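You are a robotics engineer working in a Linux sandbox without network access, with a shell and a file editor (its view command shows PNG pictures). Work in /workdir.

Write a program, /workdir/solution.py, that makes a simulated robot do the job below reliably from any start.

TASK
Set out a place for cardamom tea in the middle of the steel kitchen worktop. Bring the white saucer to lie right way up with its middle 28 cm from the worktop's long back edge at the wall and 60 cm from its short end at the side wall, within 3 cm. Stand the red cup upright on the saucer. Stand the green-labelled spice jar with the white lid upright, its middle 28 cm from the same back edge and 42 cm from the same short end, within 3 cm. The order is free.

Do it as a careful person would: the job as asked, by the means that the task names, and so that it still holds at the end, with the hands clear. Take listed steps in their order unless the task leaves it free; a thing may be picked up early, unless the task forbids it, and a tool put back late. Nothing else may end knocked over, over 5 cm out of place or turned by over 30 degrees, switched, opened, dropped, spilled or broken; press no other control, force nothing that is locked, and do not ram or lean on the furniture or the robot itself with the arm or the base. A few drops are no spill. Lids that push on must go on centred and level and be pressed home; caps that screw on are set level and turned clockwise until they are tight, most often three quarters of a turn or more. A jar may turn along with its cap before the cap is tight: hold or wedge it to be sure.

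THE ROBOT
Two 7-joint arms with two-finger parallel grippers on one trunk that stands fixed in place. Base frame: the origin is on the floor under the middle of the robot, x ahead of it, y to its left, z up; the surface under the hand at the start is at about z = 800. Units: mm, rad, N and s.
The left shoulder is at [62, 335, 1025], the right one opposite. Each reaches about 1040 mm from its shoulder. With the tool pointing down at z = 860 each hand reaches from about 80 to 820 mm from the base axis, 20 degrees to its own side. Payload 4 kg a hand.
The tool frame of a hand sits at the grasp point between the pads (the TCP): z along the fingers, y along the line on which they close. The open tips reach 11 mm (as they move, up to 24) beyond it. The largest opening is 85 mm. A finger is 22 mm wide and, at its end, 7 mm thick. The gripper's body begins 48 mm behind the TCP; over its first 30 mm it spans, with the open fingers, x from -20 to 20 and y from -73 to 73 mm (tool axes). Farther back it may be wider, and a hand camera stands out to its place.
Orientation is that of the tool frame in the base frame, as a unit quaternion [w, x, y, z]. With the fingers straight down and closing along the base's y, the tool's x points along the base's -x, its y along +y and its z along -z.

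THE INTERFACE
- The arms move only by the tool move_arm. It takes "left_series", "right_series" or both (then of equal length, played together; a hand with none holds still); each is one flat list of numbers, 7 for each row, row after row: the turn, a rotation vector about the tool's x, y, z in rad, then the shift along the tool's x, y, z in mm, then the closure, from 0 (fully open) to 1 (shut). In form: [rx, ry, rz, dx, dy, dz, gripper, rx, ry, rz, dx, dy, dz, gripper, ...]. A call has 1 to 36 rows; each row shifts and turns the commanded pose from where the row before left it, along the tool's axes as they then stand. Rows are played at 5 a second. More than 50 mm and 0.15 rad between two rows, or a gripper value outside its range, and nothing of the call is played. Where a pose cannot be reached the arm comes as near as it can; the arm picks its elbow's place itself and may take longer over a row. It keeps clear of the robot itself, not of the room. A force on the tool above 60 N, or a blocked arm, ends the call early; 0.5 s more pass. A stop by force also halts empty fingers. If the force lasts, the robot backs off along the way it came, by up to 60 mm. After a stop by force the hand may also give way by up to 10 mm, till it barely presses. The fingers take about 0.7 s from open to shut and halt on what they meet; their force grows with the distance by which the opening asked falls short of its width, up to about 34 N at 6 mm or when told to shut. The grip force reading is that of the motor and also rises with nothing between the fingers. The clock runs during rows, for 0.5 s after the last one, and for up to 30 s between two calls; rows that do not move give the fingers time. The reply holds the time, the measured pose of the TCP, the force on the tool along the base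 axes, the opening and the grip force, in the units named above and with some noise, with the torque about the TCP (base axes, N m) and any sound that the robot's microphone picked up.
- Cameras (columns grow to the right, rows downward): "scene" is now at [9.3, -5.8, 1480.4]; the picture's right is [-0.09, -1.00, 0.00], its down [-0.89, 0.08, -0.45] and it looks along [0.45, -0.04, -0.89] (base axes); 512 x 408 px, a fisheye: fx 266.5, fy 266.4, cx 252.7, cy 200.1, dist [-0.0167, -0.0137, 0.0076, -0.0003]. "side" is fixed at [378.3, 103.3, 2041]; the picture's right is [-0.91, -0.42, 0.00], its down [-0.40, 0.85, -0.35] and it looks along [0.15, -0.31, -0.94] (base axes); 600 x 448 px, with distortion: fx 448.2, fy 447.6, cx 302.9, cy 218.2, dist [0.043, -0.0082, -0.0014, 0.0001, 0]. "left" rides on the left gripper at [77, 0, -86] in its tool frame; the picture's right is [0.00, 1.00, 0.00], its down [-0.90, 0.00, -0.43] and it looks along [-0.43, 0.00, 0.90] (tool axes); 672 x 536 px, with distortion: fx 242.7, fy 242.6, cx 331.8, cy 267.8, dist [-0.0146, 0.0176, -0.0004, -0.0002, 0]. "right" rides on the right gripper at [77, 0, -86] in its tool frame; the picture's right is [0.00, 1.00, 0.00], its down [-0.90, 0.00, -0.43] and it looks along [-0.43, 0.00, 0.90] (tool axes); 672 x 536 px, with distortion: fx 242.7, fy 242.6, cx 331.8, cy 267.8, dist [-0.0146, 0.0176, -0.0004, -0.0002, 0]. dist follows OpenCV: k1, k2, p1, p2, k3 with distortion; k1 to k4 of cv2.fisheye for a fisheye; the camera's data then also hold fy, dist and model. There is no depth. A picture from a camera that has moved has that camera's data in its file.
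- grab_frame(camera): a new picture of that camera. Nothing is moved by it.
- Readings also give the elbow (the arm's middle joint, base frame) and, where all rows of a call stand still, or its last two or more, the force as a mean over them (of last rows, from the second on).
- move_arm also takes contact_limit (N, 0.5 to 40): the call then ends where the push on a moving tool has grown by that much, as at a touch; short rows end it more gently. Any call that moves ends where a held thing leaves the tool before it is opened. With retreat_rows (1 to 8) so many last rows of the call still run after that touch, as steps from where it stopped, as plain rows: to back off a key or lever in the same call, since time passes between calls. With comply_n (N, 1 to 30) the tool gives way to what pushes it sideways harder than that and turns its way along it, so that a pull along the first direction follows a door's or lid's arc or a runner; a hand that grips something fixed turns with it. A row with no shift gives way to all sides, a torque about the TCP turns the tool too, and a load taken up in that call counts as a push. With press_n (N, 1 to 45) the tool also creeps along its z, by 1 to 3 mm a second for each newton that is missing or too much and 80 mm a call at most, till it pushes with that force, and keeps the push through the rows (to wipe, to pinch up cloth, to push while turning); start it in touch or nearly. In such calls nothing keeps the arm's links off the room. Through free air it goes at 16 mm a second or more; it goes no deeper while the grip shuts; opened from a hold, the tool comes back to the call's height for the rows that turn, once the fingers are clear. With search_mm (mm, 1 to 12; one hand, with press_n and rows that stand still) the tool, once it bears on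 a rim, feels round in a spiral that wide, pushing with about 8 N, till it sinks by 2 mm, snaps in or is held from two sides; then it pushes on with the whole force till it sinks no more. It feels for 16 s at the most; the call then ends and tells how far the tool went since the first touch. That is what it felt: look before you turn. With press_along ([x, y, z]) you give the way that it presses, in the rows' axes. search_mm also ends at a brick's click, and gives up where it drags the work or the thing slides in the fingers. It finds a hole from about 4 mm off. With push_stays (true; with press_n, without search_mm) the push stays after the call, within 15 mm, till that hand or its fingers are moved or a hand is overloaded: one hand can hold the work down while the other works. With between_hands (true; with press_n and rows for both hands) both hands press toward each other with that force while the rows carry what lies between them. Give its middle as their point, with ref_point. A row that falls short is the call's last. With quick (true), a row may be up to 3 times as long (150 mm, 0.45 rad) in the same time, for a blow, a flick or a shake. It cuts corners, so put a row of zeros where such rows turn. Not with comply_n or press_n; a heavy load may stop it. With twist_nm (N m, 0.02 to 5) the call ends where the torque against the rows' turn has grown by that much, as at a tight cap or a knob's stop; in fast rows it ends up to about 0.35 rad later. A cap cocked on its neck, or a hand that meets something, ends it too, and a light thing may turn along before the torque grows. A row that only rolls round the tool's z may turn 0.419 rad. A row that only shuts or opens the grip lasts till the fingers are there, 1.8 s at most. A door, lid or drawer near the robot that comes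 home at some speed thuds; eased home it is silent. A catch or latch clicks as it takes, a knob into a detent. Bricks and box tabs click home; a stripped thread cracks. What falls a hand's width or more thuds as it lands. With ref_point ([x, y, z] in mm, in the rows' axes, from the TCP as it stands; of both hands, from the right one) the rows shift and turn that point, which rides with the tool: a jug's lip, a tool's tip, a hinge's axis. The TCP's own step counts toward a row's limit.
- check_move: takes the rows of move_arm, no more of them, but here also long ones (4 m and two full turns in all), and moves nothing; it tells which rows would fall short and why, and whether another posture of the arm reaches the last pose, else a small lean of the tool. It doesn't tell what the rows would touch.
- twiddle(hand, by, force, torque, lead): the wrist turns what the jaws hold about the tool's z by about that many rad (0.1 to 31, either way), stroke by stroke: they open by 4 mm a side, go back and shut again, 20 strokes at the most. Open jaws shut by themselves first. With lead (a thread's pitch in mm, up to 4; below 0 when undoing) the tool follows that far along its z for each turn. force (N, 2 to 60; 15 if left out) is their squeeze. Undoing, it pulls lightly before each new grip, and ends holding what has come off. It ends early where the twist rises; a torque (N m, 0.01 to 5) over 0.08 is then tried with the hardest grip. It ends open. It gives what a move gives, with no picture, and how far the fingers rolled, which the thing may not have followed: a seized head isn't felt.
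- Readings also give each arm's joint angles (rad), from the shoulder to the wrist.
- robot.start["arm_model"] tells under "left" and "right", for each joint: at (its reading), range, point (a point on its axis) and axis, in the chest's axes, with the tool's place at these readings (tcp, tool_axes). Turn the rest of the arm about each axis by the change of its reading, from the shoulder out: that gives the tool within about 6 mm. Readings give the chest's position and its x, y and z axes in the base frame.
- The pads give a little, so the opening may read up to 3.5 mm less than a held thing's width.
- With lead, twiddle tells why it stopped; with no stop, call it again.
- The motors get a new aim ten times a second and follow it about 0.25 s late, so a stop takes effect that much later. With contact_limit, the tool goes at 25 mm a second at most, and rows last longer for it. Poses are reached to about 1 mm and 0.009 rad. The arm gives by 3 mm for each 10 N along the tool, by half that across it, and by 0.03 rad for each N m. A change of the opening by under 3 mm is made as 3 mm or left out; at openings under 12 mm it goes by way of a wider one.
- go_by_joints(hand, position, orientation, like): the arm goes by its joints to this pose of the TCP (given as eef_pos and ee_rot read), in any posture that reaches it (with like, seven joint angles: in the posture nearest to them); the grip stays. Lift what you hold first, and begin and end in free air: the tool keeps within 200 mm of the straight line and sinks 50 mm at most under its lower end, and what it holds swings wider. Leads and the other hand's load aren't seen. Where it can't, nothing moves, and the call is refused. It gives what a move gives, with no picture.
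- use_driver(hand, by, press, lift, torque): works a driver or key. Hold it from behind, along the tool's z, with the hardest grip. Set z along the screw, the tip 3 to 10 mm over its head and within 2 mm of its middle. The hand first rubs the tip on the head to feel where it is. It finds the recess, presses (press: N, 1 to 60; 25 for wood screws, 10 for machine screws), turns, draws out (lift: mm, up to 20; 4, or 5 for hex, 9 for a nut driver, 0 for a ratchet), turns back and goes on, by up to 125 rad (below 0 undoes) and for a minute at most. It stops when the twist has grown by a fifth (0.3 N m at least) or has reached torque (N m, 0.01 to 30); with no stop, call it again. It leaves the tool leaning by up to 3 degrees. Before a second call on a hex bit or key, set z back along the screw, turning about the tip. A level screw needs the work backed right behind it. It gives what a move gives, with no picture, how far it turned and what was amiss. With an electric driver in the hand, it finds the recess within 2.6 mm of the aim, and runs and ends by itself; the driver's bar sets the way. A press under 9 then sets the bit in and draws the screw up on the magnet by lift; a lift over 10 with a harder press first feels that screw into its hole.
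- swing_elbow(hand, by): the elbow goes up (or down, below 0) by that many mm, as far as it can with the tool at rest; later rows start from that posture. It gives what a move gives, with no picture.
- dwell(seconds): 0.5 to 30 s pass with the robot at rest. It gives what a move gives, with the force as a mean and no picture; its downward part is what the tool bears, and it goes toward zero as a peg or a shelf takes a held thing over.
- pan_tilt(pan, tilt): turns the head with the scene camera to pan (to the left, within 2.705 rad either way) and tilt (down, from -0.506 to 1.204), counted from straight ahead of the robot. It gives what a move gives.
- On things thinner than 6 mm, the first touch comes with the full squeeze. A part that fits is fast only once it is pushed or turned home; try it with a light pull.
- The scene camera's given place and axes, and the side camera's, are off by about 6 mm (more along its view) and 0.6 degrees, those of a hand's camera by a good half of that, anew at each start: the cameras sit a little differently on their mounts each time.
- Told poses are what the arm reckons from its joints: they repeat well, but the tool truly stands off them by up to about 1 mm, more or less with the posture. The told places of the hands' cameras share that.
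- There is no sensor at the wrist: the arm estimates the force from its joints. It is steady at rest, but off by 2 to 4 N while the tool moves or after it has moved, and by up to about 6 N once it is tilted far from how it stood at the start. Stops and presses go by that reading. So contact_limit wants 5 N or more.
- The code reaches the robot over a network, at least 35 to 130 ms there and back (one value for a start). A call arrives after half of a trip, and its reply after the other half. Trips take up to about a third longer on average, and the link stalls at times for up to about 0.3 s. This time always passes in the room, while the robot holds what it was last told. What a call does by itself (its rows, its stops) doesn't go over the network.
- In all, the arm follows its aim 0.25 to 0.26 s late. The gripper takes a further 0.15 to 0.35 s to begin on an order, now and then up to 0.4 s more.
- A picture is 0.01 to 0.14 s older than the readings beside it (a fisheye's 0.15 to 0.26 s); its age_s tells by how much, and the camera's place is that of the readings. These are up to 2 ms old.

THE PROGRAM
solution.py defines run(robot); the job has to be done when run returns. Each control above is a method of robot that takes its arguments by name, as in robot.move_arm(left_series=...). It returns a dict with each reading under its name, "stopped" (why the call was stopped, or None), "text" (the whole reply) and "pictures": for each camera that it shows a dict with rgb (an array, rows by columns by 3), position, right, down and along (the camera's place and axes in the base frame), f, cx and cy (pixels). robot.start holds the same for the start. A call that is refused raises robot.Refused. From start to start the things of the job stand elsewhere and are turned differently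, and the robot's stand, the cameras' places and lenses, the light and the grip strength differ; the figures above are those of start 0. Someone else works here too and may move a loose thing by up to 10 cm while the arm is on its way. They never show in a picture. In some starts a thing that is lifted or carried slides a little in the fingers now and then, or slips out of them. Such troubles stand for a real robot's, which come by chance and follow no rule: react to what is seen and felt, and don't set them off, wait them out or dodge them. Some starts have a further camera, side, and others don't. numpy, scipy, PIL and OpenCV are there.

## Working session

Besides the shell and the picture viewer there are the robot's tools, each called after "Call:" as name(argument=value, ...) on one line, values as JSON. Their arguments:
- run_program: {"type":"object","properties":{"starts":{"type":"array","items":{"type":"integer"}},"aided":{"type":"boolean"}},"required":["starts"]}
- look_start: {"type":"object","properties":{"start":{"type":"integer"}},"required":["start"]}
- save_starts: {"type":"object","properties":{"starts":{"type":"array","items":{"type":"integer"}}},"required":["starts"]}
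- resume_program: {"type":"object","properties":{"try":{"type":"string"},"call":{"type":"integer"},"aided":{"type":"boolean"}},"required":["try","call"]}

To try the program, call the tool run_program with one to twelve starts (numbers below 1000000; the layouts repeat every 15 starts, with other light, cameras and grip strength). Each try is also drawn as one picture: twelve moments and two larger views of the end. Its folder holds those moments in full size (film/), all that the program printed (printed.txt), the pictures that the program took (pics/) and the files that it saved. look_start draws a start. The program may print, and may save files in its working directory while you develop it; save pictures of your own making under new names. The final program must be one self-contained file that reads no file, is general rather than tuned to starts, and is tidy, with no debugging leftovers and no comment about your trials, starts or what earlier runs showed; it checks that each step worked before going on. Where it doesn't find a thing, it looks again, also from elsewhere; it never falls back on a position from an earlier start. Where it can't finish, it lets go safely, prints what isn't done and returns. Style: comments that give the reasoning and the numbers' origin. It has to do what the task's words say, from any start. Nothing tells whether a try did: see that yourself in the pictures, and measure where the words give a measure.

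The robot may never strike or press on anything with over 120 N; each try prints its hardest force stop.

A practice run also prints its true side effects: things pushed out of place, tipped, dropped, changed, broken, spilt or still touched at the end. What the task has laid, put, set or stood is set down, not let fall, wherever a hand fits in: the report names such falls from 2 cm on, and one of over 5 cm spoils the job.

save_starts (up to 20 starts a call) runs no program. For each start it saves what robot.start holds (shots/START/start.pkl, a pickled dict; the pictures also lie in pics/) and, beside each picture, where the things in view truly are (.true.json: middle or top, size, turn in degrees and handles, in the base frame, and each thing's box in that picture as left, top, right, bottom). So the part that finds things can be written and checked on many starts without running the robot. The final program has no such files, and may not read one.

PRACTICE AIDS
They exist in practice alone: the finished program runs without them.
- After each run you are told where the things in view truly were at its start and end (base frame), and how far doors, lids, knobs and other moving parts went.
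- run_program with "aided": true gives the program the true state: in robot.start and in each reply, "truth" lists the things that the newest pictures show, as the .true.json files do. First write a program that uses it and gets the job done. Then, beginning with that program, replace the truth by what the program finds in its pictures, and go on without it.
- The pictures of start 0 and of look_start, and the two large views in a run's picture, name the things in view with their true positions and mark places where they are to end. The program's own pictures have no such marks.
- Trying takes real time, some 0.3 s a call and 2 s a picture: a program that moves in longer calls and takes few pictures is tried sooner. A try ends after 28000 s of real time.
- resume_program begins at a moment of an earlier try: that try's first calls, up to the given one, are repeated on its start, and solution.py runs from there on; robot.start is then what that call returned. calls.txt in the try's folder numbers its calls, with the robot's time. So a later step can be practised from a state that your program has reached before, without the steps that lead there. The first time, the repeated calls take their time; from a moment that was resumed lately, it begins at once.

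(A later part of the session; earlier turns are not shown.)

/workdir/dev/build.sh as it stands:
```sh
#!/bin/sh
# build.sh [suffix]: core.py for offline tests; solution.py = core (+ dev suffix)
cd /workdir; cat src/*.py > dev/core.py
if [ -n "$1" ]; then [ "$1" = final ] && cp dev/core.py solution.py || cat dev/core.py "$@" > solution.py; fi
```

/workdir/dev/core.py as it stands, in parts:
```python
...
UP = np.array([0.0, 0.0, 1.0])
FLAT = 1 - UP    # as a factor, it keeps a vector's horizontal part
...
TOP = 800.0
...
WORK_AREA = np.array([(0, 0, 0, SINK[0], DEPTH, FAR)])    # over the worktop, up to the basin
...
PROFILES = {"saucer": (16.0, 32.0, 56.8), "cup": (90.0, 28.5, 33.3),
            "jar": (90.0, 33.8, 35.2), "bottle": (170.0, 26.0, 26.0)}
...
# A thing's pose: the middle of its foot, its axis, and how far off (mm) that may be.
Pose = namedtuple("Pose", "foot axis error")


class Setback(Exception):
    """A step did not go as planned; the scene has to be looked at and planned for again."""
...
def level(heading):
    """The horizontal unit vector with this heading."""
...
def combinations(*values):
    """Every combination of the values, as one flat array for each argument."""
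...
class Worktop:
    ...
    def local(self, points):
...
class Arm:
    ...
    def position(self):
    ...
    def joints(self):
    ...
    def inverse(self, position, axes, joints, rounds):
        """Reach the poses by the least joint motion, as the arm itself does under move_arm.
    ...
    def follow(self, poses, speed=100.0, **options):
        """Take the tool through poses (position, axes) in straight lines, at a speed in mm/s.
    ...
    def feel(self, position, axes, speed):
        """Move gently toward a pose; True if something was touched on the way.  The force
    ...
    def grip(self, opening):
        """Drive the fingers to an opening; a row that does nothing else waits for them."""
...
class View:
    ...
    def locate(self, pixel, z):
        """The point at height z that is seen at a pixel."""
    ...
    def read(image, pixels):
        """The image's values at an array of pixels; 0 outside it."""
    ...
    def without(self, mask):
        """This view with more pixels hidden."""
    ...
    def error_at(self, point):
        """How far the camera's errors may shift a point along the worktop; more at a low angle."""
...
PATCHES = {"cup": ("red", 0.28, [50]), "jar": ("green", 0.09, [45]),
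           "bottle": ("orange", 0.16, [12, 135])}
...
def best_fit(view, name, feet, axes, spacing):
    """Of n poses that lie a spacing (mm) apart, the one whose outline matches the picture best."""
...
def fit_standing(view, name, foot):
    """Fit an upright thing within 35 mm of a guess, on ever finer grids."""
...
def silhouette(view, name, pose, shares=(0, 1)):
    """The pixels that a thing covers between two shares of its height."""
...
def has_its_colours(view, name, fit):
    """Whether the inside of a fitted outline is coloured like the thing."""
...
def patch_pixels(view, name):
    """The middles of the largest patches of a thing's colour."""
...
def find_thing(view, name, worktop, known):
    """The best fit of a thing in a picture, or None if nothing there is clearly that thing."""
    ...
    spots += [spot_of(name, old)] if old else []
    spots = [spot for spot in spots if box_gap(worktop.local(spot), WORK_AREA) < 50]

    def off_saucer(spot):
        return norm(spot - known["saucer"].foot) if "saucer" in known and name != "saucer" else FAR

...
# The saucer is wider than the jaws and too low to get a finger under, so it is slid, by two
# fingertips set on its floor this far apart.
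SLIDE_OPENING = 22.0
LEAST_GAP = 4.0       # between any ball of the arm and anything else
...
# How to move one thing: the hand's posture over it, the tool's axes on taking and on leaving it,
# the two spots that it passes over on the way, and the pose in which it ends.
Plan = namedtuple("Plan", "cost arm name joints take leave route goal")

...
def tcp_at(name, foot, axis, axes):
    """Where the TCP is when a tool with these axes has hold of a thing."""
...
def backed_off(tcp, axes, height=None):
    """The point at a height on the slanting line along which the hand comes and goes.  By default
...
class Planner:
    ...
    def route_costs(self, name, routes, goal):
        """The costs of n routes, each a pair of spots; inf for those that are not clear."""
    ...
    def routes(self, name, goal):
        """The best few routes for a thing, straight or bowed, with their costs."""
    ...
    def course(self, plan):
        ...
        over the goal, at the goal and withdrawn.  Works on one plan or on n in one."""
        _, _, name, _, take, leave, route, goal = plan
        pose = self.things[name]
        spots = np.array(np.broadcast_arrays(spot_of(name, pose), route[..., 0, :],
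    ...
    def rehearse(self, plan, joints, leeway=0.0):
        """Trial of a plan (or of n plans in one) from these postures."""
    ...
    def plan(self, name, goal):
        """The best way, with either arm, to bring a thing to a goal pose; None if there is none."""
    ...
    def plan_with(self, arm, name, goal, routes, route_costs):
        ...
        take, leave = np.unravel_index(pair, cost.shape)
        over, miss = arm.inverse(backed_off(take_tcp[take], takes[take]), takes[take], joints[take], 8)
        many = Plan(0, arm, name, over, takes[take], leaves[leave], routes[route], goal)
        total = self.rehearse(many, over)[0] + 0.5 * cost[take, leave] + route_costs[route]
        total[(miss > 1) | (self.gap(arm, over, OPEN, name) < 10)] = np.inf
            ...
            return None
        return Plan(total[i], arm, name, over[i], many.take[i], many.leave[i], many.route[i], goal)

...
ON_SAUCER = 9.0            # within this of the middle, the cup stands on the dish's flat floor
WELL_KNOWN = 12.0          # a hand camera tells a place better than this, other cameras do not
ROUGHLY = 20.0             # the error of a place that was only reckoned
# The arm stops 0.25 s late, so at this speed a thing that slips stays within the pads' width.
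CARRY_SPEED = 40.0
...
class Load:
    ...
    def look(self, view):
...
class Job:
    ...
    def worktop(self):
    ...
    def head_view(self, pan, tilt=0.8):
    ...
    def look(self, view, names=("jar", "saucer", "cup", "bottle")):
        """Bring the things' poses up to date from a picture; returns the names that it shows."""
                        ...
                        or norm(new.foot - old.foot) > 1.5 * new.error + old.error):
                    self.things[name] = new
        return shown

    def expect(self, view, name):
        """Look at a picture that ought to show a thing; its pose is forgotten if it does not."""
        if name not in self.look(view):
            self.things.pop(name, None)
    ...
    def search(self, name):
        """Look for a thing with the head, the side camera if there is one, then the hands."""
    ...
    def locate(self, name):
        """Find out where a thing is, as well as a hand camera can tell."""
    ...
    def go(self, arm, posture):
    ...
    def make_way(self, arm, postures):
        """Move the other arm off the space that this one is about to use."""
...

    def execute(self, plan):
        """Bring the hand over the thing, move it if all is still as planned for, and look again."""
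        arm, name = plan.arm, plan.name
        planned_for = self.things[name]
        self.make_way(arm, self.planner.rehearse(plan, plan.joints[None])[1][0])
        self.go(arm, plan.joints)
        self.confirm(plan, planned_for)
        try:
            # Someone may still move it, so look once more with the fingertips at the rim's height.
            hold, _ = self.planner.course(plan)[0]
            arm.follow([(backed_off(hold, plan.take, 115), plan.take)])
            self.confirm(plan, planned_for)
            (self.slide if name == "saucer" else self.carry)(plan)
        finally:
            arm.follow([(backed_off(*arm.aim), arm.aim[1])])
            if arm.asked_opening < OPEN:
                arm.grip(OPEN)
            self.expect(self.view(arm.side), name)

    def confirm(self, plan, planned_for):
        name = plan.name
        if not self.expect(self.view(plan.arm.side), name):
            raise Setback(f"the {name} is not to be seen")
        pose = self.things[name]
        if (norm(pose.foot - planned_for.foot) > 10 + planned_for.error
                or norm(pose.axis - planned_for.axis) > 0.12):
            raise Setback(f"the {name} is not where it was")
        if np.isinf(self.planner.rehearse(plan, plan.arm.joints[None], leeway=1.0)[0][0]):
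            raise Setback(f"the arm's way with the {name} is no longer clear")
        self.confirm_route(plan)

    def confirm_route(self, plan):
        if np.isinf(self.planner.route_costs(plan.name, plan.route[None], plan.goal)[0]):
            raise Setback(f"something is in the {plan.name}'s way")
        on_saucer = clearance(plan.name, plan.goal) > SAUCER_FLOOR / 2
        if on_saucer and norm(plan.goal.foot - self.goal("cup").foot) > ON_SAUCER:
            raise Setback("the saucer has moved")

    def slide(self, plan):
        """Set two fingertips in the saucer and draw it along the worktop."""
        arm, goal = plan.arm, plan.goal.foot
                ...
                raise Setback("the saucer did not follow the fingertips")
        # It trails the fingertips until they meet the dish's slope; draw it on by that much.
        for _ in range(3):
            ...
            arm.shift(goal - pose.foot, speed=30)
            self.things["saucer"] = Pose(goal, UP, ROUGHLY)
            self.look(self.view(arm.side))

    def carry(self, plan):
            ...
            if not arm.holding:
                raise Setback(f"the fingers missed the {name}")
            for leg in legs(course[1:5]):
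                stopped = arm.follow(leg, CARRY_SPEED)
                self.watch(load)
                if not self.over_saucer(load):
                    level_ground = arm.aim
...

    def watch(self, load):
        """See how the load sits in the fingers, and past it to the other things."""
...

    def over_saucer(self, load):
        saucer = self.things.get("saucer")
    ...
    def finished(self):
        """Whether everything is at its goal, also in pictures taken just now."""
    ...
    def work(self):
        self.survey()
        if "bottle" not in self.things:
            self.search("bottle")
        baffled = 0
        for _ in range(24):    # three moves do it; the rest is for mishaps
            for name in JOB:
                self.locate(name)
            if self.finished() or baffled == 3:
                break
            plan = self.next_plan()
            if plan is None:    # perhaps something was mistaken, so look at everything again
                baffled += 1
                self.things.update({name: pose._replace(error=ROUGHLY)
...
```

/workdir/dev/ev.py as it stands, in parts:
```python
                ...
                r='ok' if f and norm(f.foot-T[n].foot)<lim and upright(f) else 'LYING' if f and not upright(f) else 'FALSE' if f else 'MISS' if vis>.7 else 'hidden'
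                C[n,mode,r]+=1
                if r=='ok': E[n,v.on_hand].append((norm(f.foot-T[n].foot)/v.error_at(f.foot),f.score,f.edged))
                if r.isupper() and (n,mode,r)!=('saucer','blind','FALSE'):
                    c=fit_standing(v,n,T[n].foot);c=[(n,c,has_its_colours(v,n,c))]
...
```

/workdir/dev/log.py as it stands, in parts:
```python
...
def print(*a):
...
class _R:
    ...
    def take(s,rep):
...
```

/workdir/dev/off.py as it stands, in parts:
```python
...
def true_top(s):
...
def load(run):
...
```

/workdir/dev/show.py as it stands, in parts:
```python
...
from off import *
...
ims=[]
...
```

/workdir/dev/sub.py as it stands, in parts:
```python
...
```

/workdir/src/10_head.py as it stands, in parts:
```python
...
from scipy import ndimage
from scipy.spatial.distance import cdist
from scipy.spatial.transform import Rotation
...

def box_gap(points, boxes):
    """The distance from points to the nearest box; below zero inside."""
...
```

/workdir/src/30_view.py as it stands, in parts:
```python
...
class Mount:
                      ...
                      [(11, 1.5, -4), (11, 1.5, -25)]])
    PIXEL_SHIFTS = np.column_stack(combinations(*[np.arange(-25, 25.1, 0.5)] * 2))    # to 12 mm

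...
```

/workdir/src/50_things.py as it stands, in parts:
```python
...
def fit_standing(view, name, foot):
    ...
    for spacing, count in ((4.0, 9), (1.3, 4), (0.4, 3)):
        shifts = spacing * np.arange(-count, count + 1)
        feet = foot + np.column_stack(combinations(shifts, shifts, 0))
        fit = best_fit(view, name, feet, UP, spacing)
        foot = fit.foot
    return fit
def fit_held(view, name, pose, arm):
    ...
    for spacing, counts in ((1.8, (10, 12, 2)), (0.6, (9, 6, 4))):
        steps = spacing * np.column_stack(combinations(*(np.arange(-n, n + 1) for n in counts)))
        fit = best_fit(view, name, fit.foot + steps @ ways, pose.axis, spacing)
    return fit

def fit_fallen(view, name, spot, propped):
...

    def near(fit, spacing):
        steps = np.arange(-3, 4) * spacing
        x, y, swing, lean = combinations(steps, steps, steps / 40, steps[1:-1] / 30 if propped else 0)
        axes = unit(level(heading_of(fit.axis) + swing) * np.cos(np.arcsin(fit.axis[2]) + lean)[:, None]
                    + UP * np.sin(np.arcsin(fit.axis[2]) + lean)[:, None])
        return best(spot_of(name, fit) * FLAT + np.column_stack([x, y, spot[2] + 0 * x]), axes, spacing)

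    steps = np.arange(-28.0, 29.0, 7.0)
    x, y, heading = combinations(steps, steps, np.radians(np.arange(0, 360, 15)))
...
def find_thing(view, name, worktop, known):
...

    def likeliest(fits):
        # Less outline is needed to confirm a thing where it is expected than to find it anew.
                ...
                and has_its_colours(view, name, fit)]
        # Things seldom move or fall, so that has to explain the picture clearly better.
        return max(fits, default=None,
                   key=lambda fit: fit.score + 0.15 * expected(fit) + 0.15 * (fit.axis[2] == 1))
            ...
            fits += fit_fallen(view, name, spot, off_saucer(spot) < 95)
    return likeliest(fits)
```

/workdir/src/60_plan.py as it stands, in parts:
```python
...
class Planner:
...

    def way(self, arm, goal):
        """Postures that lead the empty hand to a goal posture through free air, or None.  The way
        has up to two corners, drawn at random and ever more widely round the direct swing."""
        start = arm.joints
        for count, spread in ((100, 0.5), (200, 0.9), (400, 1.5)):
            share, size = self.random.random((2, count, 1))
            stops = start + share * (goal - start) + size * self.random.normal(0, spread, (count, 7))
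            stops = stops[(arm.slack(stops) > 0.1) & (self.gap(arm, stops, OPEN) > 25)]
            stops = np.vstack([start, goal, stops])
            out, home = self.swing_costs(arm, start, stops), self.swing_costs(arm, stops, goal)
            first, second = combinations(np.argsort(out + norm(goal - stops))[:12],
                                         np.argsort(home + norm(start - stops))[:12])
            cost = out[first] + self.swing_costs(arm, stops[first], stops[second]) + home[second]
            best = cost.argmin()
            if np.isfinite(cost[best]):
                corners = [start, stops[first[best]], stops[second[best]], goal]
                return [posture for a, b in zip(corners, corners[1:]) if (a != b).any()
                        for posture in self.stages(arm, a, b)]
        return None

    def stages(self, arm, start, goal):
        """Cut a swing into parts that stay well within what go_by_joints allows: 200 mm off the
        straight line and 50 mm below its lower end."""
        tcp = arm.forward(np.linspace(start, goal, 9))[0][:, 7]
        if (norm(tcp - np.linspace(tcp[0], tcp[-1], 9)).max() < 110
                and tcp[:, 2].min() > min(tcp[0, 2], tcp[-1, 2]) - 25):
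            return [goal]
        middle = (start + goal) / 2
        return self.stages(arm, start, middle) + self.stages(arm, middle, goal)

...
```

```bash
cd /workdir/dev && python - <<'E'
from sub import *
between('60_plan.py','    def way(self, arm, goal):','    def stages(self','''    def way(self, arm, goal):
        """Postures that lead the empty hand to a goal posture through free air, or None.  The way
        runs through a net of random postures, whose swings are tried only as they are needed."""
        start = arm.joints
        share, size = self.random.random((2, 3000, 1))
        stops = start + share * (goal - start) + size * self.random.normal(0, 0.9, (3000, 7))
        stops = stops[(arm.slack(stops) > 0.1) & (self.gap(arm, stops, OPEN) > 30)]
        stops = np.vstack([start, goal, stops[:700]])
        # Short swings are the likelier to be clear, so the first guess favours them.  What counts
        # is mostly the joints near the shoulder, which sweep the most room.
        lengths = cdist(*[stops * (1.5, 1.5, 1.5, 1.0, 0.5, 0.5, 0.2)] * 2)
        costs = 0.5 + 1.5 * lengths + lengths ** 2
        tried = np.eye(len(stops), dtype=bool)
        for _ in range(150):
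            totals, nexts = dijkstra(costs, indices=1, return_predecessors=True)
            if np.isinf(totals[0]):
                break
            path = [0]
            while path[-1] != 1:
                path.append(nexts[path[-1]])
            if tried[path[:-1], path[1:]].all():
                return [posture for a, b in zip(path, path[1:])
                        for posture in self.stages(arm, stops[a], stops[b])]
            a, b = np.array([(a, b) for a in path for b in path if a < b and not tried[a, b]]).T
            costs[a, b] = costs[b, a] = self.swing_costs(arm, stops[a], stops[b])
            tried[a, b] = tried[b, a] = True
        return None

''')
sub('10_head.py','from scipy.spatial.distance','from scipy.sparse.csgraph import dijkstra\nfrom scipy.spatial.distance')
E
cat >> t20.py <<'E'
def q_(a,g):
    t=time.time();w=P.way(a,g)
    if not w: return None,round(time.time()-t,1)
    w=np.array([a.joints,*w]);path=np.concatenate([np.linspace(x,y,40) for x,y in zip(w,w[1:])]);G=P.gap(a,path,OPEN)
    return len(w)-1,round(norm(np.diff(w,axis=0)).sum(),1),round(G[10:-10].min()),round(time.time()-t,1)
for p in ps: r.readings['right_joint angles']=p; print([q_(a,q) for i in range(3)])
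E
./build.sh; python t20.py | sed 's/np.float64//g'; python t18.py | tail -6
```

```text
[-2.12  0.74  0.15  1.48  0.33  1.48  0.81] [ 0.33  0.72  0.23  1.18  0.06  0.76 -0.42] [126.38 -63.6 ]
[ 126.38   46.57   10.76  -18.65  -24.53  -59.05 -112.97 -100.73 -126.31 -101.9   -80.96  -56.86  -58.2   -17.81  -63.6 ]
4 [1246.01  723.75 1024.8 ] [-3.05 -2.2  -3.05  0.03 -3.05 -2.04 -3.05] [3.05 2.2  3.05 2.53 3.05 2.04 3.05]
[4, 0, 4, 4] 7.154558181762695
[(None, 1.9), (5, (5.6), 26, 1.2), (None, 2.0)]
[(5, (7.6), 32, 1.7), (5, (5.2), 20, 1.4), (None, 1.8)]
[(None, 2.0), (5, (6.4), 45, 1.3), (4, (5.2), 32, 1.0)]
[(4, (6.8), 40, 1.4), (6, (6.0), 18, 1.2), (5, (6.7), 36, 0.9)]
[3, 4, 3, 4, 4, 5, 5, 5, 5, 4, 4, 4] 6.501117944717407
[ 0.48  0.93  0.33  0.78  0.12  1.09 -0.84] [63.03]
[2, 1, 0, 0] [112.88 101.88 118.97 149.81] 4.805048227310181
[2, 1, 2, 0] [127.25  87.9  124.74 120.49] 3.179349184036255
[2, 2, 2, 2] [119.02  91.91 139.86 137.27] 1.374570369720459
[1, 2, 1, 2] [113.23 118.58 130.14  95.48] 1.3261048793792725
```

```bash
cd /workdir/dev && cat > t21.py <<'E'
exec(open('t20.py').read().split('t=time.time();print')[0])
for i in range(5):
    w=P.way(a,q)
    if w: print(np.array(w[:-1])[:,:6].round(1).tolist())
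E
python t21.py | tail -5
```

```text
[ 126.38   46.57   10.76  -18.65  -24.53  -59.05 -112.97 -100.73 -126.31 -101.9   -80.96  -56.86  -58.2   -17.81  -63.6 ]
4 [1246.01  723.75 1024.8 ] [-3.05 -2.2  -3.05  0.03 -3.05 -2.04 -3.05] [3.05 2.2  3.05 2.53 3.05 2.04 3.05]
[[-0.4, 0.0, 0.3, 2.2, 0.3, 1.2], [-0.1, 0.1, -0.3, 2.2, 0.0, 0.6], [0.1, 0.3, -0.3, 1.4, -0.1, 1.2]]
[[-0.5, -0.2, 0.6, 2.4, 0.1, 0.7], [-0.0, -0.3, 0.1, 2.2, 0.1, 1.1], [0.3, 0.1, -0.1, 1.8, -0.2, 1.1]]
[[-0.7, -0.1, -0.2, 2.2, 1.1, 1.0], [-0.1, 0.1, -0.5, 1.9, 0.3, 0.9], [0.1, 0.4, -0.4, 1.3, 0.8, 1.1]]
```

```bash
cd /workdir/dev && python - <<'E'
from sub import *
sub('60_plan.py','''        stops = start + share * (goal - start) + size * self.random.normal(0, 0.9, (3000, 7))
''','''        stops = start + share * (goal - start)
        stops[::2, [1, 3]] = (0.0, 2.2)    # folded over its shoulder, the arm needs the least room
        stops += size * self.random.normal(0, 0.9, stops.shape)
''')
E
./build.sh; python t20.py | sed 's/np.float64//g' | tail -5; python t18.py | tail -6
cat > t22.py <<'E'
# evidence at the true place vs a displaced place
from off import *
import sys,collections
R=collections.defaultdict(list);rg=np.random.default_rng(0)
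for run in sys.argv[2:]:
    D=load(run.split('/')[-1]);top=true_top(D['s'])
    for e in D['log'][::int(sys.argv[1])]:
        if e['by'] in('carry','watch'): continue
        v0=mkview(D,e)
        T={n:Pose(tfoot(e,n),UP,5) for n in PROFILES if n in e['truth'] and e['truth'][n]['tilt']<3 and tfoot(e,n)[2]<808}
        for n in T:
            v=v0
            for m in T:
                if m!=n and m!='saucer': v=v.without(silhouette(v,m,T[m]))
            for mode,d in(('there',rg.normal(0,2,3)*FLAT),('gone',level(rg.uniform(0,7))*rg.uniform(60,100))):
                ft=T[n].foot+d;st=np.linspace(-1,1,9)*(5+v.error_at(ft))
                f=best_fit(v,n,ft+np.column_stack(combinations(st,st,0)),UP,st[1]-st[0])
                f0=best_fit(v,n,ft,UP,1)
                if f0.in_sight>.6: R[n,v.on_hand,mode].append((f.score,f.edged,has_its_colours(v,n,f),D['s'],e['n']))
for k in sorted(R):
    x=np.array(R[k],float);p=[0,1,5,50] if k[2]=='there' else [25,50,75,90]
    print(k,len(x),'score',np.percentile(x[:,0],p),'edged',np.percentile(x[:,1],p),'col',x[:,2].mean().round(2), x[x[:,0].argmin(),3:])
E
python t22.py 2 ../runs/007* ../runs/005_start3[012] ../runs/005_start40
```

```text
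[6, 5, 6, 5] 3.6130166053771973
[(5, (4.2), 34, 0.5), (5, (4.9), 17, 0.9), (6, (4.8), 31, 0.5)]
[(5, (5.3), 34, 0.8), (5, (4.6), 34, 1.1), (5, (5.4), 33, 1.0)]
[(5, (4.6), 32, 0.8), (5, (4.7), 40, 0.6), (5, (4.3), 37, 1.3)]
[(5, (5.0), 31, 1.0), (6, (4.3), 31, 0.6), (5, (4.5), 33, 0.8)]
[3, 5, 4, 4, 5, 5, 5, 4, 4, 5, 5, 5] 11.376474618911743
[ 0.48  0.93  0.33  0.78  0.12  1.09 -0.84] [63.03]
[2, 1, 0, 5] [112.88 101.88 118.97 149.81] 4.813794374465942
[2, 1, 2, 0] [127.25  87.9  124.74 120.49] 3.229903221130371
[2, 2, 2, 2] [119.02  91.91 139.86 137.27] 1.4330549240112305
[1, 2, 1, 2] [113.23 118.58 130.14  95.48] 1.2997074127197266
('bottle', False, 'gone') 2 score [0.75 0.79 0.84 0.87] edged [0.72 0.73 0.74 0.75] col 1.0 [34. 23.]
('bottle', False, 'there') 3 score [0.83 0.84 0.84 0.86] edged [0.69 0.69 0.69 0.71] col 1.0 [34. 23.]
('bottle', True, 'gone') 23 score [0.08 0.15 0.2  0.31] edged [0.09 0.15 0.32 0.51] col 0.35 [40. 88.]
('bottle', True, 'there') 25 score [0.6  0.62 0.69 0.91] edged [0.66 0.68 0.74 0.94] col 1.0 [40. 65.]
('cup', False, 'gone') 14 score [0.23 0.45 0.53 0.75] edged [0.25 0.4  0.49 0.53] col 0.43 [36.  6.]
('cup', False, 'there') 18 score [1.03 1.03 1.06 1.16] edged [0.87 0.89 0.96 1.  ] col 1.0 [34. 23.]
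('cup', True, 'gone') 22 score [0.05 0.07 0.09 0.11] edged [0.08 0.11 0.17 0.22] col 0.0 [31. 73.]
('cup', True, 'there') 28 score [0.79 0.8  0.83 1.17] edged [0.87 0.88 0.93 0.98] col 1.0 [34. 72.]
('jar', False, 'gone') 7 score [0.26 0.4  0.55 0.71] edged [0.24 0.33 0.55 0.71] col 0.57 [42.  6.]
('jar', False, 'there') 8 score [0.67 0.67 0.69 0.79] edged [0.68 0.68 0.69 0.76] col 1.0 [30. 30.]
('jar', True, 'gone') 34 score [0.04 0.08 0.13 0.17] edged [0.04 0.11 0.14 0.2 ] col 0.32 [42. 82.]
('jar', True, 'there') 38 score [0.56 0.57 0.66 0.89] edged [0.73 0.74 0.77 0.95] col 1.0 [34. 72.]
('saucer', False, 'gone') 26 score [0.15 0.22 0.29 0.54] edged [0.17 0.24 0.3  0.39] col 1.0 [34.  2.]
('saucer', False, 'there') 26 score [0.74 0.76 0.83 1.04] edged [0.96 0.96 0.97 1.  ] col 1.0 [31.  6.]
('saucer', True, 'gone') 60 score [0.   0.04 0.07 0.1 ] edged [0.   0.03 0.1  0.15] col 0.98 [ 30. 110.]
('saucer', True, 'there') 61 score [0.51 0.52 0.61 0.99] edged [0.76 0.77 0.85 0.98] col 1.0 [34. 68.]
```

```bash
cd /workdir/dev && cat > t23.py <<'E'
from off import *
import sys
for a in sys.argv[1:]:
    r,n,name=a.split(':');D=load(r);e=D['by'][int(n)];v=mkview(D,e);ft=tfoot(e,name)
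    f=fit_standing(v,name,ft);print(a,'at truth',np.array(f[:3]),has_its_colours(v,name,f),f.foot-ft,'seeds',[(v.locate(p,TOP+h)-ft)[:2].round() for p in patch_pixels(v,name) for h in PATCHES[name][2]] if name in PATCHES else '')
    g=find_thing(v,name,true_top(D['s']),{k:Pose(*x) for k,x in e['things'].items()});print('  found',g and (np.array(g[:3]),g.foot-ft,g.axis))
E
python t23.py 008_start44:41:cup 008_start44:55:cup 007_start34:19:jar 007_start34:21:jar 007_start34:23:jar 007_start34:24:jar
```

```text
008_start44:41:cup at truth [0.61 0.53 0.93] True [ 2.7 -0.9  0. ] seeds [array([-11.,  22.]), array([ 64., -26.])]
  found None
008_start44:55:cup at truth [0.49 0.49 0.95] True [-0.4  1.8  0. ] seeds [array([ 2., -5.]), array([-22., -49.])]
  found None
007_start34:19:jar at truth [0.45 0.33 1.  ] True [ -9.3 -14.3   0. ] seeds [array([-36., -33.])]
  found None
007_start34:21:jar at truth [0.52 0.4  1.  ] True [0.  1.3 0. ] seeds [array([-26., -20.])]
  found None
007_start34:23:jar at truth [0.2 0.  0. ] False [-42.4  42.4   0. ] seeds [array([ 280., 1464.])]
  found None
007_start34:24:jar at truth [0.5  0.36 0.9 ] True [4.9 3.5 0. ] seeds []
  found None
```

```bash
cd /workdir/dev && python - <<'E'
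from sub import *
between('50_things.py','    def likeliest(fits):','        # Things seldom move','''    def convincing(fit):
        # Less is needed to confirm a thing where it is expected than to find it anew, and less
        # outline for a coloured thing than for the saucer, which glare on the steel can mimic.
        plain = fit.in_sight > 0.55 or (fit.edged > 0.88 and name != "saucer")
        return (fit.edged > 0.65 and fit.in_sight > 0.35 and has_its_colours(view, name, fit)
                and (expected(fit) or (plain and fit.score + fit.edged > 1.2)))

    def likeliest(fits):
''')
sub('50_things.py','return max(fits, default=None,','return max(filter(convincing, fits), default=None,',
'''    return likeliest(fits)

''','''    return likeliest(fits)


def has_gone(view, name, known):
    """Whether a picture shows the place where a thing was, and no trace of its outline there."""
    pose = known[name]
    for other in set(known) - {name, "saucer"}:
        view = view.without(silhouette(view, other, known[other]))
    spacing = (pose.error + view.error_at(pose.foot)) / 4
    fit = best_fit(view, name, pose.foot + spacing * lattice(4, 4, 0), pose.axis, spacing)
    return fit.in_sight > 0.45 and fit.edged < 0.3    # bare steel gives 0.1, a thing over 0.65

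''','''        shifts = spacing * np.arange(-count, count + 1)
        feet = foot + np.column_stack(combinations(shifts, shifts, 0))
        fit = best_fit(view, name, feet, UP, spacing)
''','''        fit = best_fit(view, name, foot + spacing * lattice(count, count, 0), UP, spacing)
''','''        steps = spacing * np.column_stack(combinations(*(np.arange(-n, n + 1) for n in counts)))
        fit = best_fit(view, name, fit.foot + steps @ ways, pose.axis, spacing)
''','''        fit = best_fit(view, name, fit.foot + spacing * lattice(*counts) @ ways, pose.axis, spacing)
''')
between('50_things.py','    def near(fit, spacing):','    steps = np.arange(-28.0','''    def near(fit, spacing):
        steps = spacing * lattice(3, 3, 0, 3, 2 * propped)    # x, y, z, and its end aside and up
        heading = heading_of(fit.axis) + steps[:, 3] / 40
        slope = np.arcsin(fit.axis[2]) + steps[:, 4:] / 30
        return best(spot_of(name, fit) * FLAT + spot * UP + steps[:, :3],
                    level(heading) * np.cos(slope) + UP * np.sin(slope), spacing)

''')
sub('10_head.py','''def box_gap(''','''def lattice(*counts):
    """All points with whole coordinates, each from minus its count to plus its count."""
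    return np.column_stack(combinations(*(np.arange(-count, count + 1) for count in counts)))


def box_gap(''')
sub('30_view.py','np.column_stack(combinations(*[np.arange(-25, 25.1, 0.5)] * 2))    # to 12 mm','0.5 * lattice(50, 50)    # up to 12 mm at the fingertips')
s=open('ev.py').read()
s=s.replace("                C[n,mode,r]+=1\n","                C[n,mode,r]+=1\n                if mode=='prior' and not f and v.on_hand and has_gone(v,n,T): print('GONE',D['s'],e['n'],n,T[n].foot,round(v.error_at(T[n].foot)))\n")
open('ev.py','w').write(s)
E
./build.sh; python t23.py 008_start44:41:cup 008_start44:55:cup 007_start34:21:jar | grep found; (python ev.py 1 ../runs/007_start3[046] > /tmp/a.txt &  python ev.py 1 ../runs/007_start37 ../runs/007_start4* > /tmp/b.txt; wait); grep -v "err/" /tmp/a.txt /tmp/b.txt | cut -d: -f2-
```

```text
  found (array([0.61, 0.53, 0.95]), array([ 3.11, -0.98,  0.  ]), array([0., 0., 1.]))
  found (array([0.49, 0.49, 0.95]), array([-0.51,  1.93,  0.  ]), array([0., 0., 1.]))
  found (array([0.52, 0.4 , 0.98]), array([-0.01,  1.36,  0.  ]), array([0., 0., 1.]))
86 83
saucer {('blind', 'FALSE'): 4, ('blind', 'MISS'): 3, ('blind', 'ok'): 43, ('prior', 'ok'): 54}
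cup {('blind', 'ok'): 38, ('prior', 'ok'): 40}
jar {('blind', 'MISS'): 13, ('blind', 'ok'): 30, ('prior', 'ok'): 48}
bottle {('blind', 'ok'): 33, ('prior', 'ok'): 34}
73 73
saucer {('blind', 'FALSE'): 4, ('blind', 'MISS'): 3, ('blind', 'ok'): 34, ('prior', 'ok'): 52}
cup {('blind', 'ok'): 35, ('prior', 'ok'): 35}
jar {('blind', 'MISS'): 1, ('blind', 'ok'): 29, ('prior', 'ok'): 32}
bottle {('blind', 'FALSE'): 1, ('blind', 'MISS'): 1, ('blind', 'ok'): 28, ('prior', 'ok'): 33}
```

```bash
cd /workdir/dev && python - <<'E'
from sub import *
sub('60_plan.py','''# fingertips set on its floor this far apart.
SLIDE_OPENING = 22.0''','''# fingertips set in it.  This far apart they span 54 mm of its 76 mm floor, so that the trailing
# one holds it flat when the leading one meets the slope.
SLIDE_OPENING = 40.0''','''# the two spots that it passes over on the way, and the pose in which it ends.
Plan = namedtuple("Plan", "cost arm name joints take leave route goal")''','''# the two spots that it passes over on the way, the pose in which it ends, and the poses of all the
# things that this counts on.
Plan = namedtuple("Plan", "cost arm name joints take leave route goal scene")''',
'''        _, _, name, _, take, leave, route, goal = plan
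''','''        name, take, leave, route, goal = plan.name, plan.take, plan.leave, plan.route, plan.goal
''','''        over, miss = arm.inverse(backed_off(take_tcp[take], takes[take]), takes[take], joints[take], 8)
        many = Plan(0, arm, name, over, takes[take], leaves[leave], routes[route], goal)
''','''        takes, leaves, routes, scene = takes[take], leaves[leave], routes[route], dict(self.things)
        over, miss = arm.inverse(backed_off(take_tcp[take], takes), takes, joints[take], 8)
        many = Plan(0, arm, name, over, takes, leaves, routes, goal, scene)
''','''many.take[i], many.leave[i], many.route[i], goal)''','''takes[i], leaves[i], routes[i], goal, scene)''')
sub('10_head.py','''Pose = namedtuple("Pose", "foot axis error")
''','''Pose = namedtuple("Pose", "foot axis error")
WELL_KNOWN = 12.0    # a hand camera tells a place better than this, other cameras do not
ROUGHLY = 20.0       # the error of a place that was only reckoned
''')
sub('50_things.py','''    spots = [spot for spot in spots if box_gap(worktop.local(spot), WORK_AREA) < 50]
''','''    spots = [spot for spot in spots if box_gap(worktop.local(spot), WORK_AREA) < 50]
    if old and old.error < WELL_KNOWN:    # others move a thing by 100 mm at most
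        spots = [spot for spot in spots if norm(spot - old.foot) < 160]
''')
sub('70_job.py','''WELL_KNOWN = 12.0          # a hand camera tells a place better than this, other cameras do not
ROUGHLY = 20.0             # the error of a place that was only reckoned
''','','''                    self.things[name] = new
        return shown
''','''                    self.things[name] = new
            elif old and old.error < WELL_KNOWN and view.on_hand:    # furniture may hide it from afar
                if has_gone(view, name, self.things):
                    del self.things[name]
        return shown
''')
between('70_job.py','    def execute(self, plan):','        # It trails the fingertips','''    def execute(self, plan):
        """Bring the hand over the thing, move it if all is still as planned for, and look again."""
        arm, name = plan.arm, plan.name
        self.make_way(arm, self.planner.rehearse(plan, plan.joints[None])[1][0])
        self.go(arm, plan.joints)
        self.confirm(plan)
        try:
            # Someone may still move it, so look once more with the fingertips at the rim's height.
            hold, _ = self.planner.course(plan)[0]
            arm.follow([(backed_off(hold, plan.take, 115), plan.take)])
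            self.confirm(plan)
            (self.slide if name == "saucer" else self.carry)(plan)
        finally:
            arm.follow([(backed_off(*arm.aim), arm.aim[1])])
            if arm.asked_opening < OPEN:
                arm.grip(OPEN)
            self.expect(self.view(arm.side), name)

    def confirm(self, plan):
        """Make sure, from over the thing, that the plan fits what the hand's camera now shows."""
        self.expect(self.view(plan.arm.side), plan.name)
        self.confirm_places(plan, plan.scene)
        if (np.isinf(self.planner.rehearse(plan, plan.arm.joints[None], leeway=1.0)[0][0])
                or np.isinf(self.planner.route_costs(plan.name, plan.route[None], plan.goal)[0])):
            raise Setback(f"the way for the {plan.name} is not clear after all")

    def confirm_places(self, plan, names):
        for name in names:
            old, new = plan.scene[name], self.things.get(name)
            if (new is None or norm(new.foot - old.foot) > 4 + old.error + new.error
                    or norm(new.axis - old.axis) > 0.12):
                raise Setback(f"the {name} is not where it was")

    def confirm_others(self, plan, view):
        """Make sure that what a picture shows of the other things is as planned for."""
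        others = [name for name in plan.scene if name != plan.name]
        self.look(view, others)
        self.confirm_places(plan, others)

    def slide(self, plan):
        """Set two fingertips in the saucer and draw it along the worktop."""
        arm, goal = plan.arm, plan.goal.foot
        course = self.planner.course(plan)
        floor, _ = course[0]
        arm.grip(SLIDE_OPENING)
        arm.follow([(floor + 22 * UP, plan.take)], speed=60)    # 10 mm above the rim
        # Stretched out, the arm gives about 10 mm before it feels the touch.
        touched = arm.feel(floor - 16 * UP, plan.take, speed=12)
        above = arm.position[2] - floor[2]
        if not touched or above > 5:
            raise Setback("the fingertips did not come down on the saucer's floor")
        self.confirm_others(plan, self.head_view(heading_of(floor)))    # the hand hides some
        press = (above - 1.0) * UP    # the arm gives 0.3 mm a newton, so this adds about 3 N
        for tcp, axes in course[2:5]:
            stopped = arm.follow([(tcp + press, axes)], speed=60)
            foot = goal + (arm.position - tcp_at("saucer", goal, UP, axes)) * FLAT
            self.things["saucer"] = Pose(foot, UP, ROUGHLY)
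            view = self.view(arm.side)
            self.look(view, ["saucer"])
            if stopped or norm(self.things["saucer"].foot - foot) > 30:
                raise Setback("the saucer did not follow the fingertips")
            self.confirm_others(plan, view)
''')
sub('70_job.py','''            self.things["saucer"] = Pose(goal, UP, ROUGHLY)
            self.look(self.view(arm.side))
''','''            self.things["saucer"] = Pose(goal, UP, ROUGHLY)
            self.look(self.view(arm.side), ["saucer"])
''','''                raise Setback(f"the fingers missed the {name}")
''','''                raise Setback(f"the fingers missed the {name}")
            self.confirm_others(plan, self.head_view(heading_of(arm.position)))
''','''                self.watch(load)
''','''                view = self.view(arm.side)
                load.look(view)
''','''                self.confirm_route(plan)
''','''                self.confirm_others(plan, view.without(silhouette(view, name, load.pose)))
''','''        if "bottle" not in self.things:
            self.search("bottle")
        baffled = 0
''','''        baffled = 0
''','''            if self.finished() or baffled == 3:
                break
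''','''            if self.finished() or baffled == 3:
                break
            if "bottle" not in self.things:
                self.search("bottle")
''')
between('70_job.py','    def watch(self, load):','    def over_saucer','')
E
grep -n "watch" *.py | grep -v core.py | cut -c1-120; ./build.sh dev/log.py
```

```text
ev.py:8:        if e['by'] in('carry','watch'): continue
t22.py:8:        if e['by'] in('carry','watch'): continue
```

Call:
run_program(starts=[48,53,54,56,58,46], aided=true)

```text
start 48: the program ran to its end; ended at 145 s after 75 calls; force stops 0; side effects: none; picture: runs/009_start48/film.png
truly, at the start (base frame, mm): saucer middle [600.0, -176.0, 808.0], turned 157.0 degrees; kitchen counter top [730.0, -450.0, 800.0], turned -90.0 degrees; cup middle [558.0, -466.0, 845.0], turned 51.0 degrees; cardamom jar middle [635.0, -626.0, 845.0], turned -70.0 degrees; dish cloth middle [657.0, 24.0, 1373.0], its own corners [[640.0, 130.0, 1374.0], [645.0, -77.0, 1397.0], [661.0, -88.0, 1276.0], [664.0, 131.0, 1276.0]], 18% lying open; intercom handset middle [948.0, 60.0, 1120.0], turned -90.0 degrees
truly, at the end (base frame, mm): saucer middle [712.0, -399.0, 808.0], turned 144.0 degrees; kitchen counter top [730.0, -450.0, 800.0], turned -90.0 degrees; cup middle [713.0, -400.0, 849.0], turned 51.0 degrees; cardamom jar middle [716.0, -580.0, 845.0], turned -55.0 degrees; dish cloth middle [657.0, 24.0, 1373.0], its own corners [[640.0, 130.0, 1374.0], [645.0, -77.0, 1397.0], [661.0, -88.0, 1276.0], [664.0, 131.0, 1276.0]], 18% lying open; cup middle [705.0, 205.0, 1423.0], turned -90.0 degrees; cup middle [710.0, 290.0, 1429.0], turned -90.0 degrees
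truly, parts that move: left pantry door turns from 0 (shut) to 105 (open) degrees: 0 at the start, 0 to 0 on the way, 0 at the end
END saucer 8 jar 4 cup 1 tilt [0, 0, 0] F 6

start 53: the program ran to its end; ended at 204 s after 107 calls; force stops 0; side effects: none; picture: runs/009_start53/film.png
truly, at the start (base frame, mm): saucer middle [607.0, -76.0, 808.0], turned -169.0 degrees; kitchen counter top [730.0, -300.0, 800.0], turned -90.0 degrees; cup middle [712.0, -550.0, 845.0], turned -81.0 degrees; cardamom jar middle [752.0, -744.0, 845.0], turned 109.0 degrees; dish cloth middle [657.0, 174.0, 1373.0], its own corners [[640.0, 280.0, 1374.0], [645.0, 73.0, 1397.0], [661.0, 62.0, 1276.0], [664.0, 281.0, 1276.0]], 18% lying open
truly, at the end (base frame, mm): saucer middle [717.0, -251.0, 808.0], turned -180.0 degrees; kitchen counter top [730.0, -300.0, 800.0], turned -90.0 degrees; cup middle [717.0, -252.0, 849.0], turned -81.0 degrees; cardamom jar middle [718.0, -429.0, 845.0], turned 121.0 degrees; dish cloth middle [657.0, 174.0, 1373.0], its own corners [[640.0, 280.0, 1374.0], [645.0, 73.0, 1397.0], [661.0, 62.0, 1276.0], [664.0, 281.0, 1276.0]], 18% lying open
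truly, parts that move: left pantry door turns from 0 (shut) to 105 (open) degrees: 0 at the start, 0 to 0 on the way, 0 at the end
Trying another viewpoint: no free way for the left arm
Planning again: the jar is not where it was
END saucer 3 jar 2 cup 1 tilt [0, 0, 0] F 6

start 54: the program ran to its end; ended at 174 s after 93 calls; force stops 0; side effects: none; picture: runs/009_start54/film.png
truly, at the start (base frame, mm): saucer middle [527.0, -35.0, 808.0], turned -5.0 degrees; kitchen counter top [730.0, -300.0, 800.0], turned -90.0 degrees; cup middle [712.0, -575.0, 845.0], turned -6.0 degrees; cardamom jar middle [540.0, -784.0, 845.0], turned 158.0 degrees; kitchen tap lever middle [897.0, 531.0, 844.0], turned to -0.0 degrees (shut 0.0, open 55.0); cup middle [710.0, 440.0, 1429.0], turned -90.0 degrees; cup middle [705.0, 355.0, 1423.0], turned -90.0 degrees
truly, at the end (base frame, mm): saucer middle [718.0, -251.0, 808.0], turned -19.0 degrees; kitchen counter top [730.0, -300.0, 800.0], turned -90.0 degrees; cup middle [718.0, -251.0, 849.0], turned 10.0 degrees; cardamom jar middle [720.0, -432.0, 845.0], turned 173.0 degrees; hand soap bottle middle [920.0, -346.0, 885.0], turned -90.0 degrees; kitchen tap lever middle [897.0, 531.0, 844.0], turned to -0.0 degrees (shut 0.0, open 55.0)
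truly, parts that move: kitchen tap lever turns from 0 (shut) to 55 (open) degrees: -0 at the start, -0 to -0 on the way, -0 at the end; left pantry door turns from 0 (shut) to 105 (open) degrees: 0 at the start, 0 to 0 on the way, 0 at the end
END saucer 2 jar 2 cup 0 tilt [0, 0, 0] F 6

start 56: the program ran to its end; ended at 157 s after 81 calls; force stops 0; side effects: none; picture: runs/009_start56/film.png
truly, at the start (base frame, mm): saucer middle [631.0, -184.0, 808.0], turned 107.0 degrees; kitchen counter top [780.0, -550.0, 800.0], turned -90.0 degrees; cup middle [626.0, -412.0, 845.0], turned 93.0 degrees; cardamom jar middle [657.0, -688.0, 845.0], turned 65.0 degrees; dish cloth middle [707.0, -76.0, 1373.0], its own corners [[690.0, 30.0, 1374.0], [695.0, -177.0, 1397.0], [711.0, -188.0, 1276.0], [714.0, 31.0, 1276.0]], 18% lying open
truly, at the end (base frame, mm): saucer middle [766.0, -505.0, 808.0], turned 97.0 degrees; kitchen counter top [780.0, -550.0, 800.0], turned -90.0 degrees; cup middle [766.0, -508.0, 849.0], turned 93.0 degrees; cardamom jar middle [770.0, -688.0, 845.0], turned 65.0 degrees; tea glass middle [670.0, 600.0, 843.0], turned -90.0 degrees
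truly, parts that move: left pantry door turns from 0 (shut) to 105 (open) degrees: 0 at the start, 0 to 0 on the way, 0 at the end
END saucer 6 jar 8 cup 3 tilt [0, 0, 0] F 5

start 58: the program ran to its end; ended at 205 s after 110 calls; force stops 0; side effects: none; picture: runs/009_start58/film.png
truly, at the start (base frame, mm): saucer middle [720.0, 66.0, 808.0], turned -95.0 degrees; kitchen counter top [730.0, -300.0, 800.0], turned -90.0 degrees; cup middle [540.0, -296.0, 845.0], turned -24.0 degrees; cardamom jar middle [646.0, -742.0, 845.0], turned 20.0 degrees; dish cloth middle [657.0, 174.0, 1373.0], its own corners [[640.0, 280.0, 1374.0], [645.0, 73.0, 1397.0], [661.0, 62.0, 1276.0], [664.0, 281.0, 1276.0]], 18% lying open; intercom handset middle [948.0, 210.0, 1120.0], turned -90.0 degrees
truly, at the end (base frame, mm): saucer middle [716.0, -251.0, 808.0], turned -110.0 degrees; kitchen counter top [730.0, -300.0, 800.0], turned -90.0 degrees; cup middle [716.0, -252.0, 849.0], turned -26.0 degrees; cardamom jar middle [718.0, -430.0, 845.0], turned 50.0 degrees; dish cloth middle [657.0, 174.0, 1373.0], its own corners [[640.0, 280.0, 1374.0], [645.0, 73.0, 1397.0], [661.0, 62.0, 1276.0], [664.0, 281.0, 1276.0]], 18% lying open
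truly, parts that move: kitchen tap lever turns from 0 (shut) to 55 (open) degrees: -0 at the start, -0 to -0 on the way, -0 at the end
Planning again: the cup slipped
END saucer 4 jar 2 cup 1 tilt [0, 0, 0] F 6

start 46: the program ran to its end; ended at 35 s after 20 calls; force stops 1, the hardest at 73 N; side effects: table mirror tipped; lash kit tipped; lash kit on the floor; lash kit was pushed out of place; roller was pushed out of place; table mirror was pushed out of place; picture: runs/009_start46/film.png
truly, at the start (base frame, mm): saucer middle [605.0, -211.0, 808.0], turned 71.0 degrees; kitchen counter top [730.0, -450.0, 800.0], turned -90.0 degrees; cup middle [528.0, -511.0, 845.0], turned -161.0 degrees; cardamom jar middle [692.0, -828.0, 845.0], turned -144.0 degrees
truly, at the end (base frame, mm): saucer middle [605.0, -211.0, 808.0], turned 71.0 degrees; kitchen counter top [730.0, -450.0, 800.0], turned -90.0 degrees; cup middle [528.0, -511.0, 845.0], turned -161.0 degrees; cardamom jar middle [692.0, -828.0, 845.0], turned -144.0 degrees; table mirror middle [-778.0, -753.0, 1194.0], turned -85.0 degrees; charger block middle [-880.0, -590.0, 1033.0], turned -120.0 degrees; hair colour box middle [-1110.0, -744.0, 1210.0], turned 180.0 degrees; hair colour box middle [-1110.0, -743.0, 1178.0], turned 180.0 degrees; hair colour box middle [-1110.0, -745.0, 1146.0], turned 180.0 degrees; hair colour box middle [-1149.0, -743.0, 1210.0], turned 180.0 degrees; left glass cabinet door middle [-1196.0, -644.0, 1282.0], turned to 0.0 degrees (shut 0.0, open 100.0); hair pin tin middle [-1195.0, -732.0, 1435.0], turned 180.0 degrees; hair colour box middle [-1149.0, -749.0, 1178.0], turned 180.0 degrees
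truly, parts that move: sectioning clip lever turns from 0 (shut) to 30 (open) degrees: -0 at the start, -0 to -0 on the way, -0 at the end; left glass cabinet door turns from 0 (shut) to 100 (open) degrees: 0 at the start, 0 to 0 on the way, 0 at the end
Trying another viewpoint: the right arm did not get there: stopped (right hand): the force
Trying another viewpoint: the right arm did not get there: stopped (right hand): the arm w
Stopping: the worktop's edges at the walls were not found
Not done: the jar is not in its place.
Not done: the saucer is not in its place.
Not done: the cup is not in its place.
END saucer 221 jar 250 cup 310 tilt [0, 0, 0] F 5
```

```bash
cd /workdir && cut -c1-150 runs/009_start46/trace.txt | sed 's/ saucer:.*//' ; cd dev; python show.py 336 4 009_start46:2,4,6,8,10,12,14
```

```text
2 pic scene head_view
4 pic scene head_view
6 pic scene head_view
8 pic scene head_view
10 pic scene head_view
12 pic scene head_view
14 pic scene head_view
   look scene
   look scene
   look scene
   look scene
   look scene
   look scene
   look scene
15 go_b right t 25.0 [260.3, -849.2, 1138.5] F [0.3, -0.2, -0.1] w 85.1 0.0 dq 0.01 
16 go_b right t 27.2 [-11.7, -958.7, 1205.9] F [0.6, 4.5, 1.2] w 86.1 0.2 dq 0.13 stopped (right hand): the force on the tool passed its limit at 73 N
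!! Trying another viewpoint: the right arm did not get there: stopped (right hand): the force on the tool passed its limit at 73 N (the readings are f
17 go_b right t 29.2 [-92.9, -961.1, 1206.3] F [-0.2, 3.5, -0.2] w 86.1 0.1 dq 0.53 stopped (right hand): the arm was blocked; the commanded pose is n
!! Trying another viewpoint: the right arm did not get there: stopped (right hand): the arm was blocked; the commanded pose is now the measured one
18 go_b right t 32.5 [-470.4, -912.6, 1288.7] F [0.6, -1.4, -0.5] w 85.1 0.0 dq 0.04 
19 go_b right t 34.8 [-768.4, -638.1, 1379.2] F [0.1, -1.3, 1.4] w 85.1 0.1 dq 0.04 
20 pic right hand_view
!! Stopping: the worktop's edges at the walls were not found
!! Not done: the jar is not in its place.
!! Not done: the saucer is not in its place.
!! Not done: the cup is not in its place.
cpu 8 maxF 4.7 mount {'left': array([-2.8, -2.1,  0.5]), 'right': array([2.2, 1. , 1.4])}
!! END saucer 221 jar 250 cup 310 tilt [0, 0, 0] F 5
```

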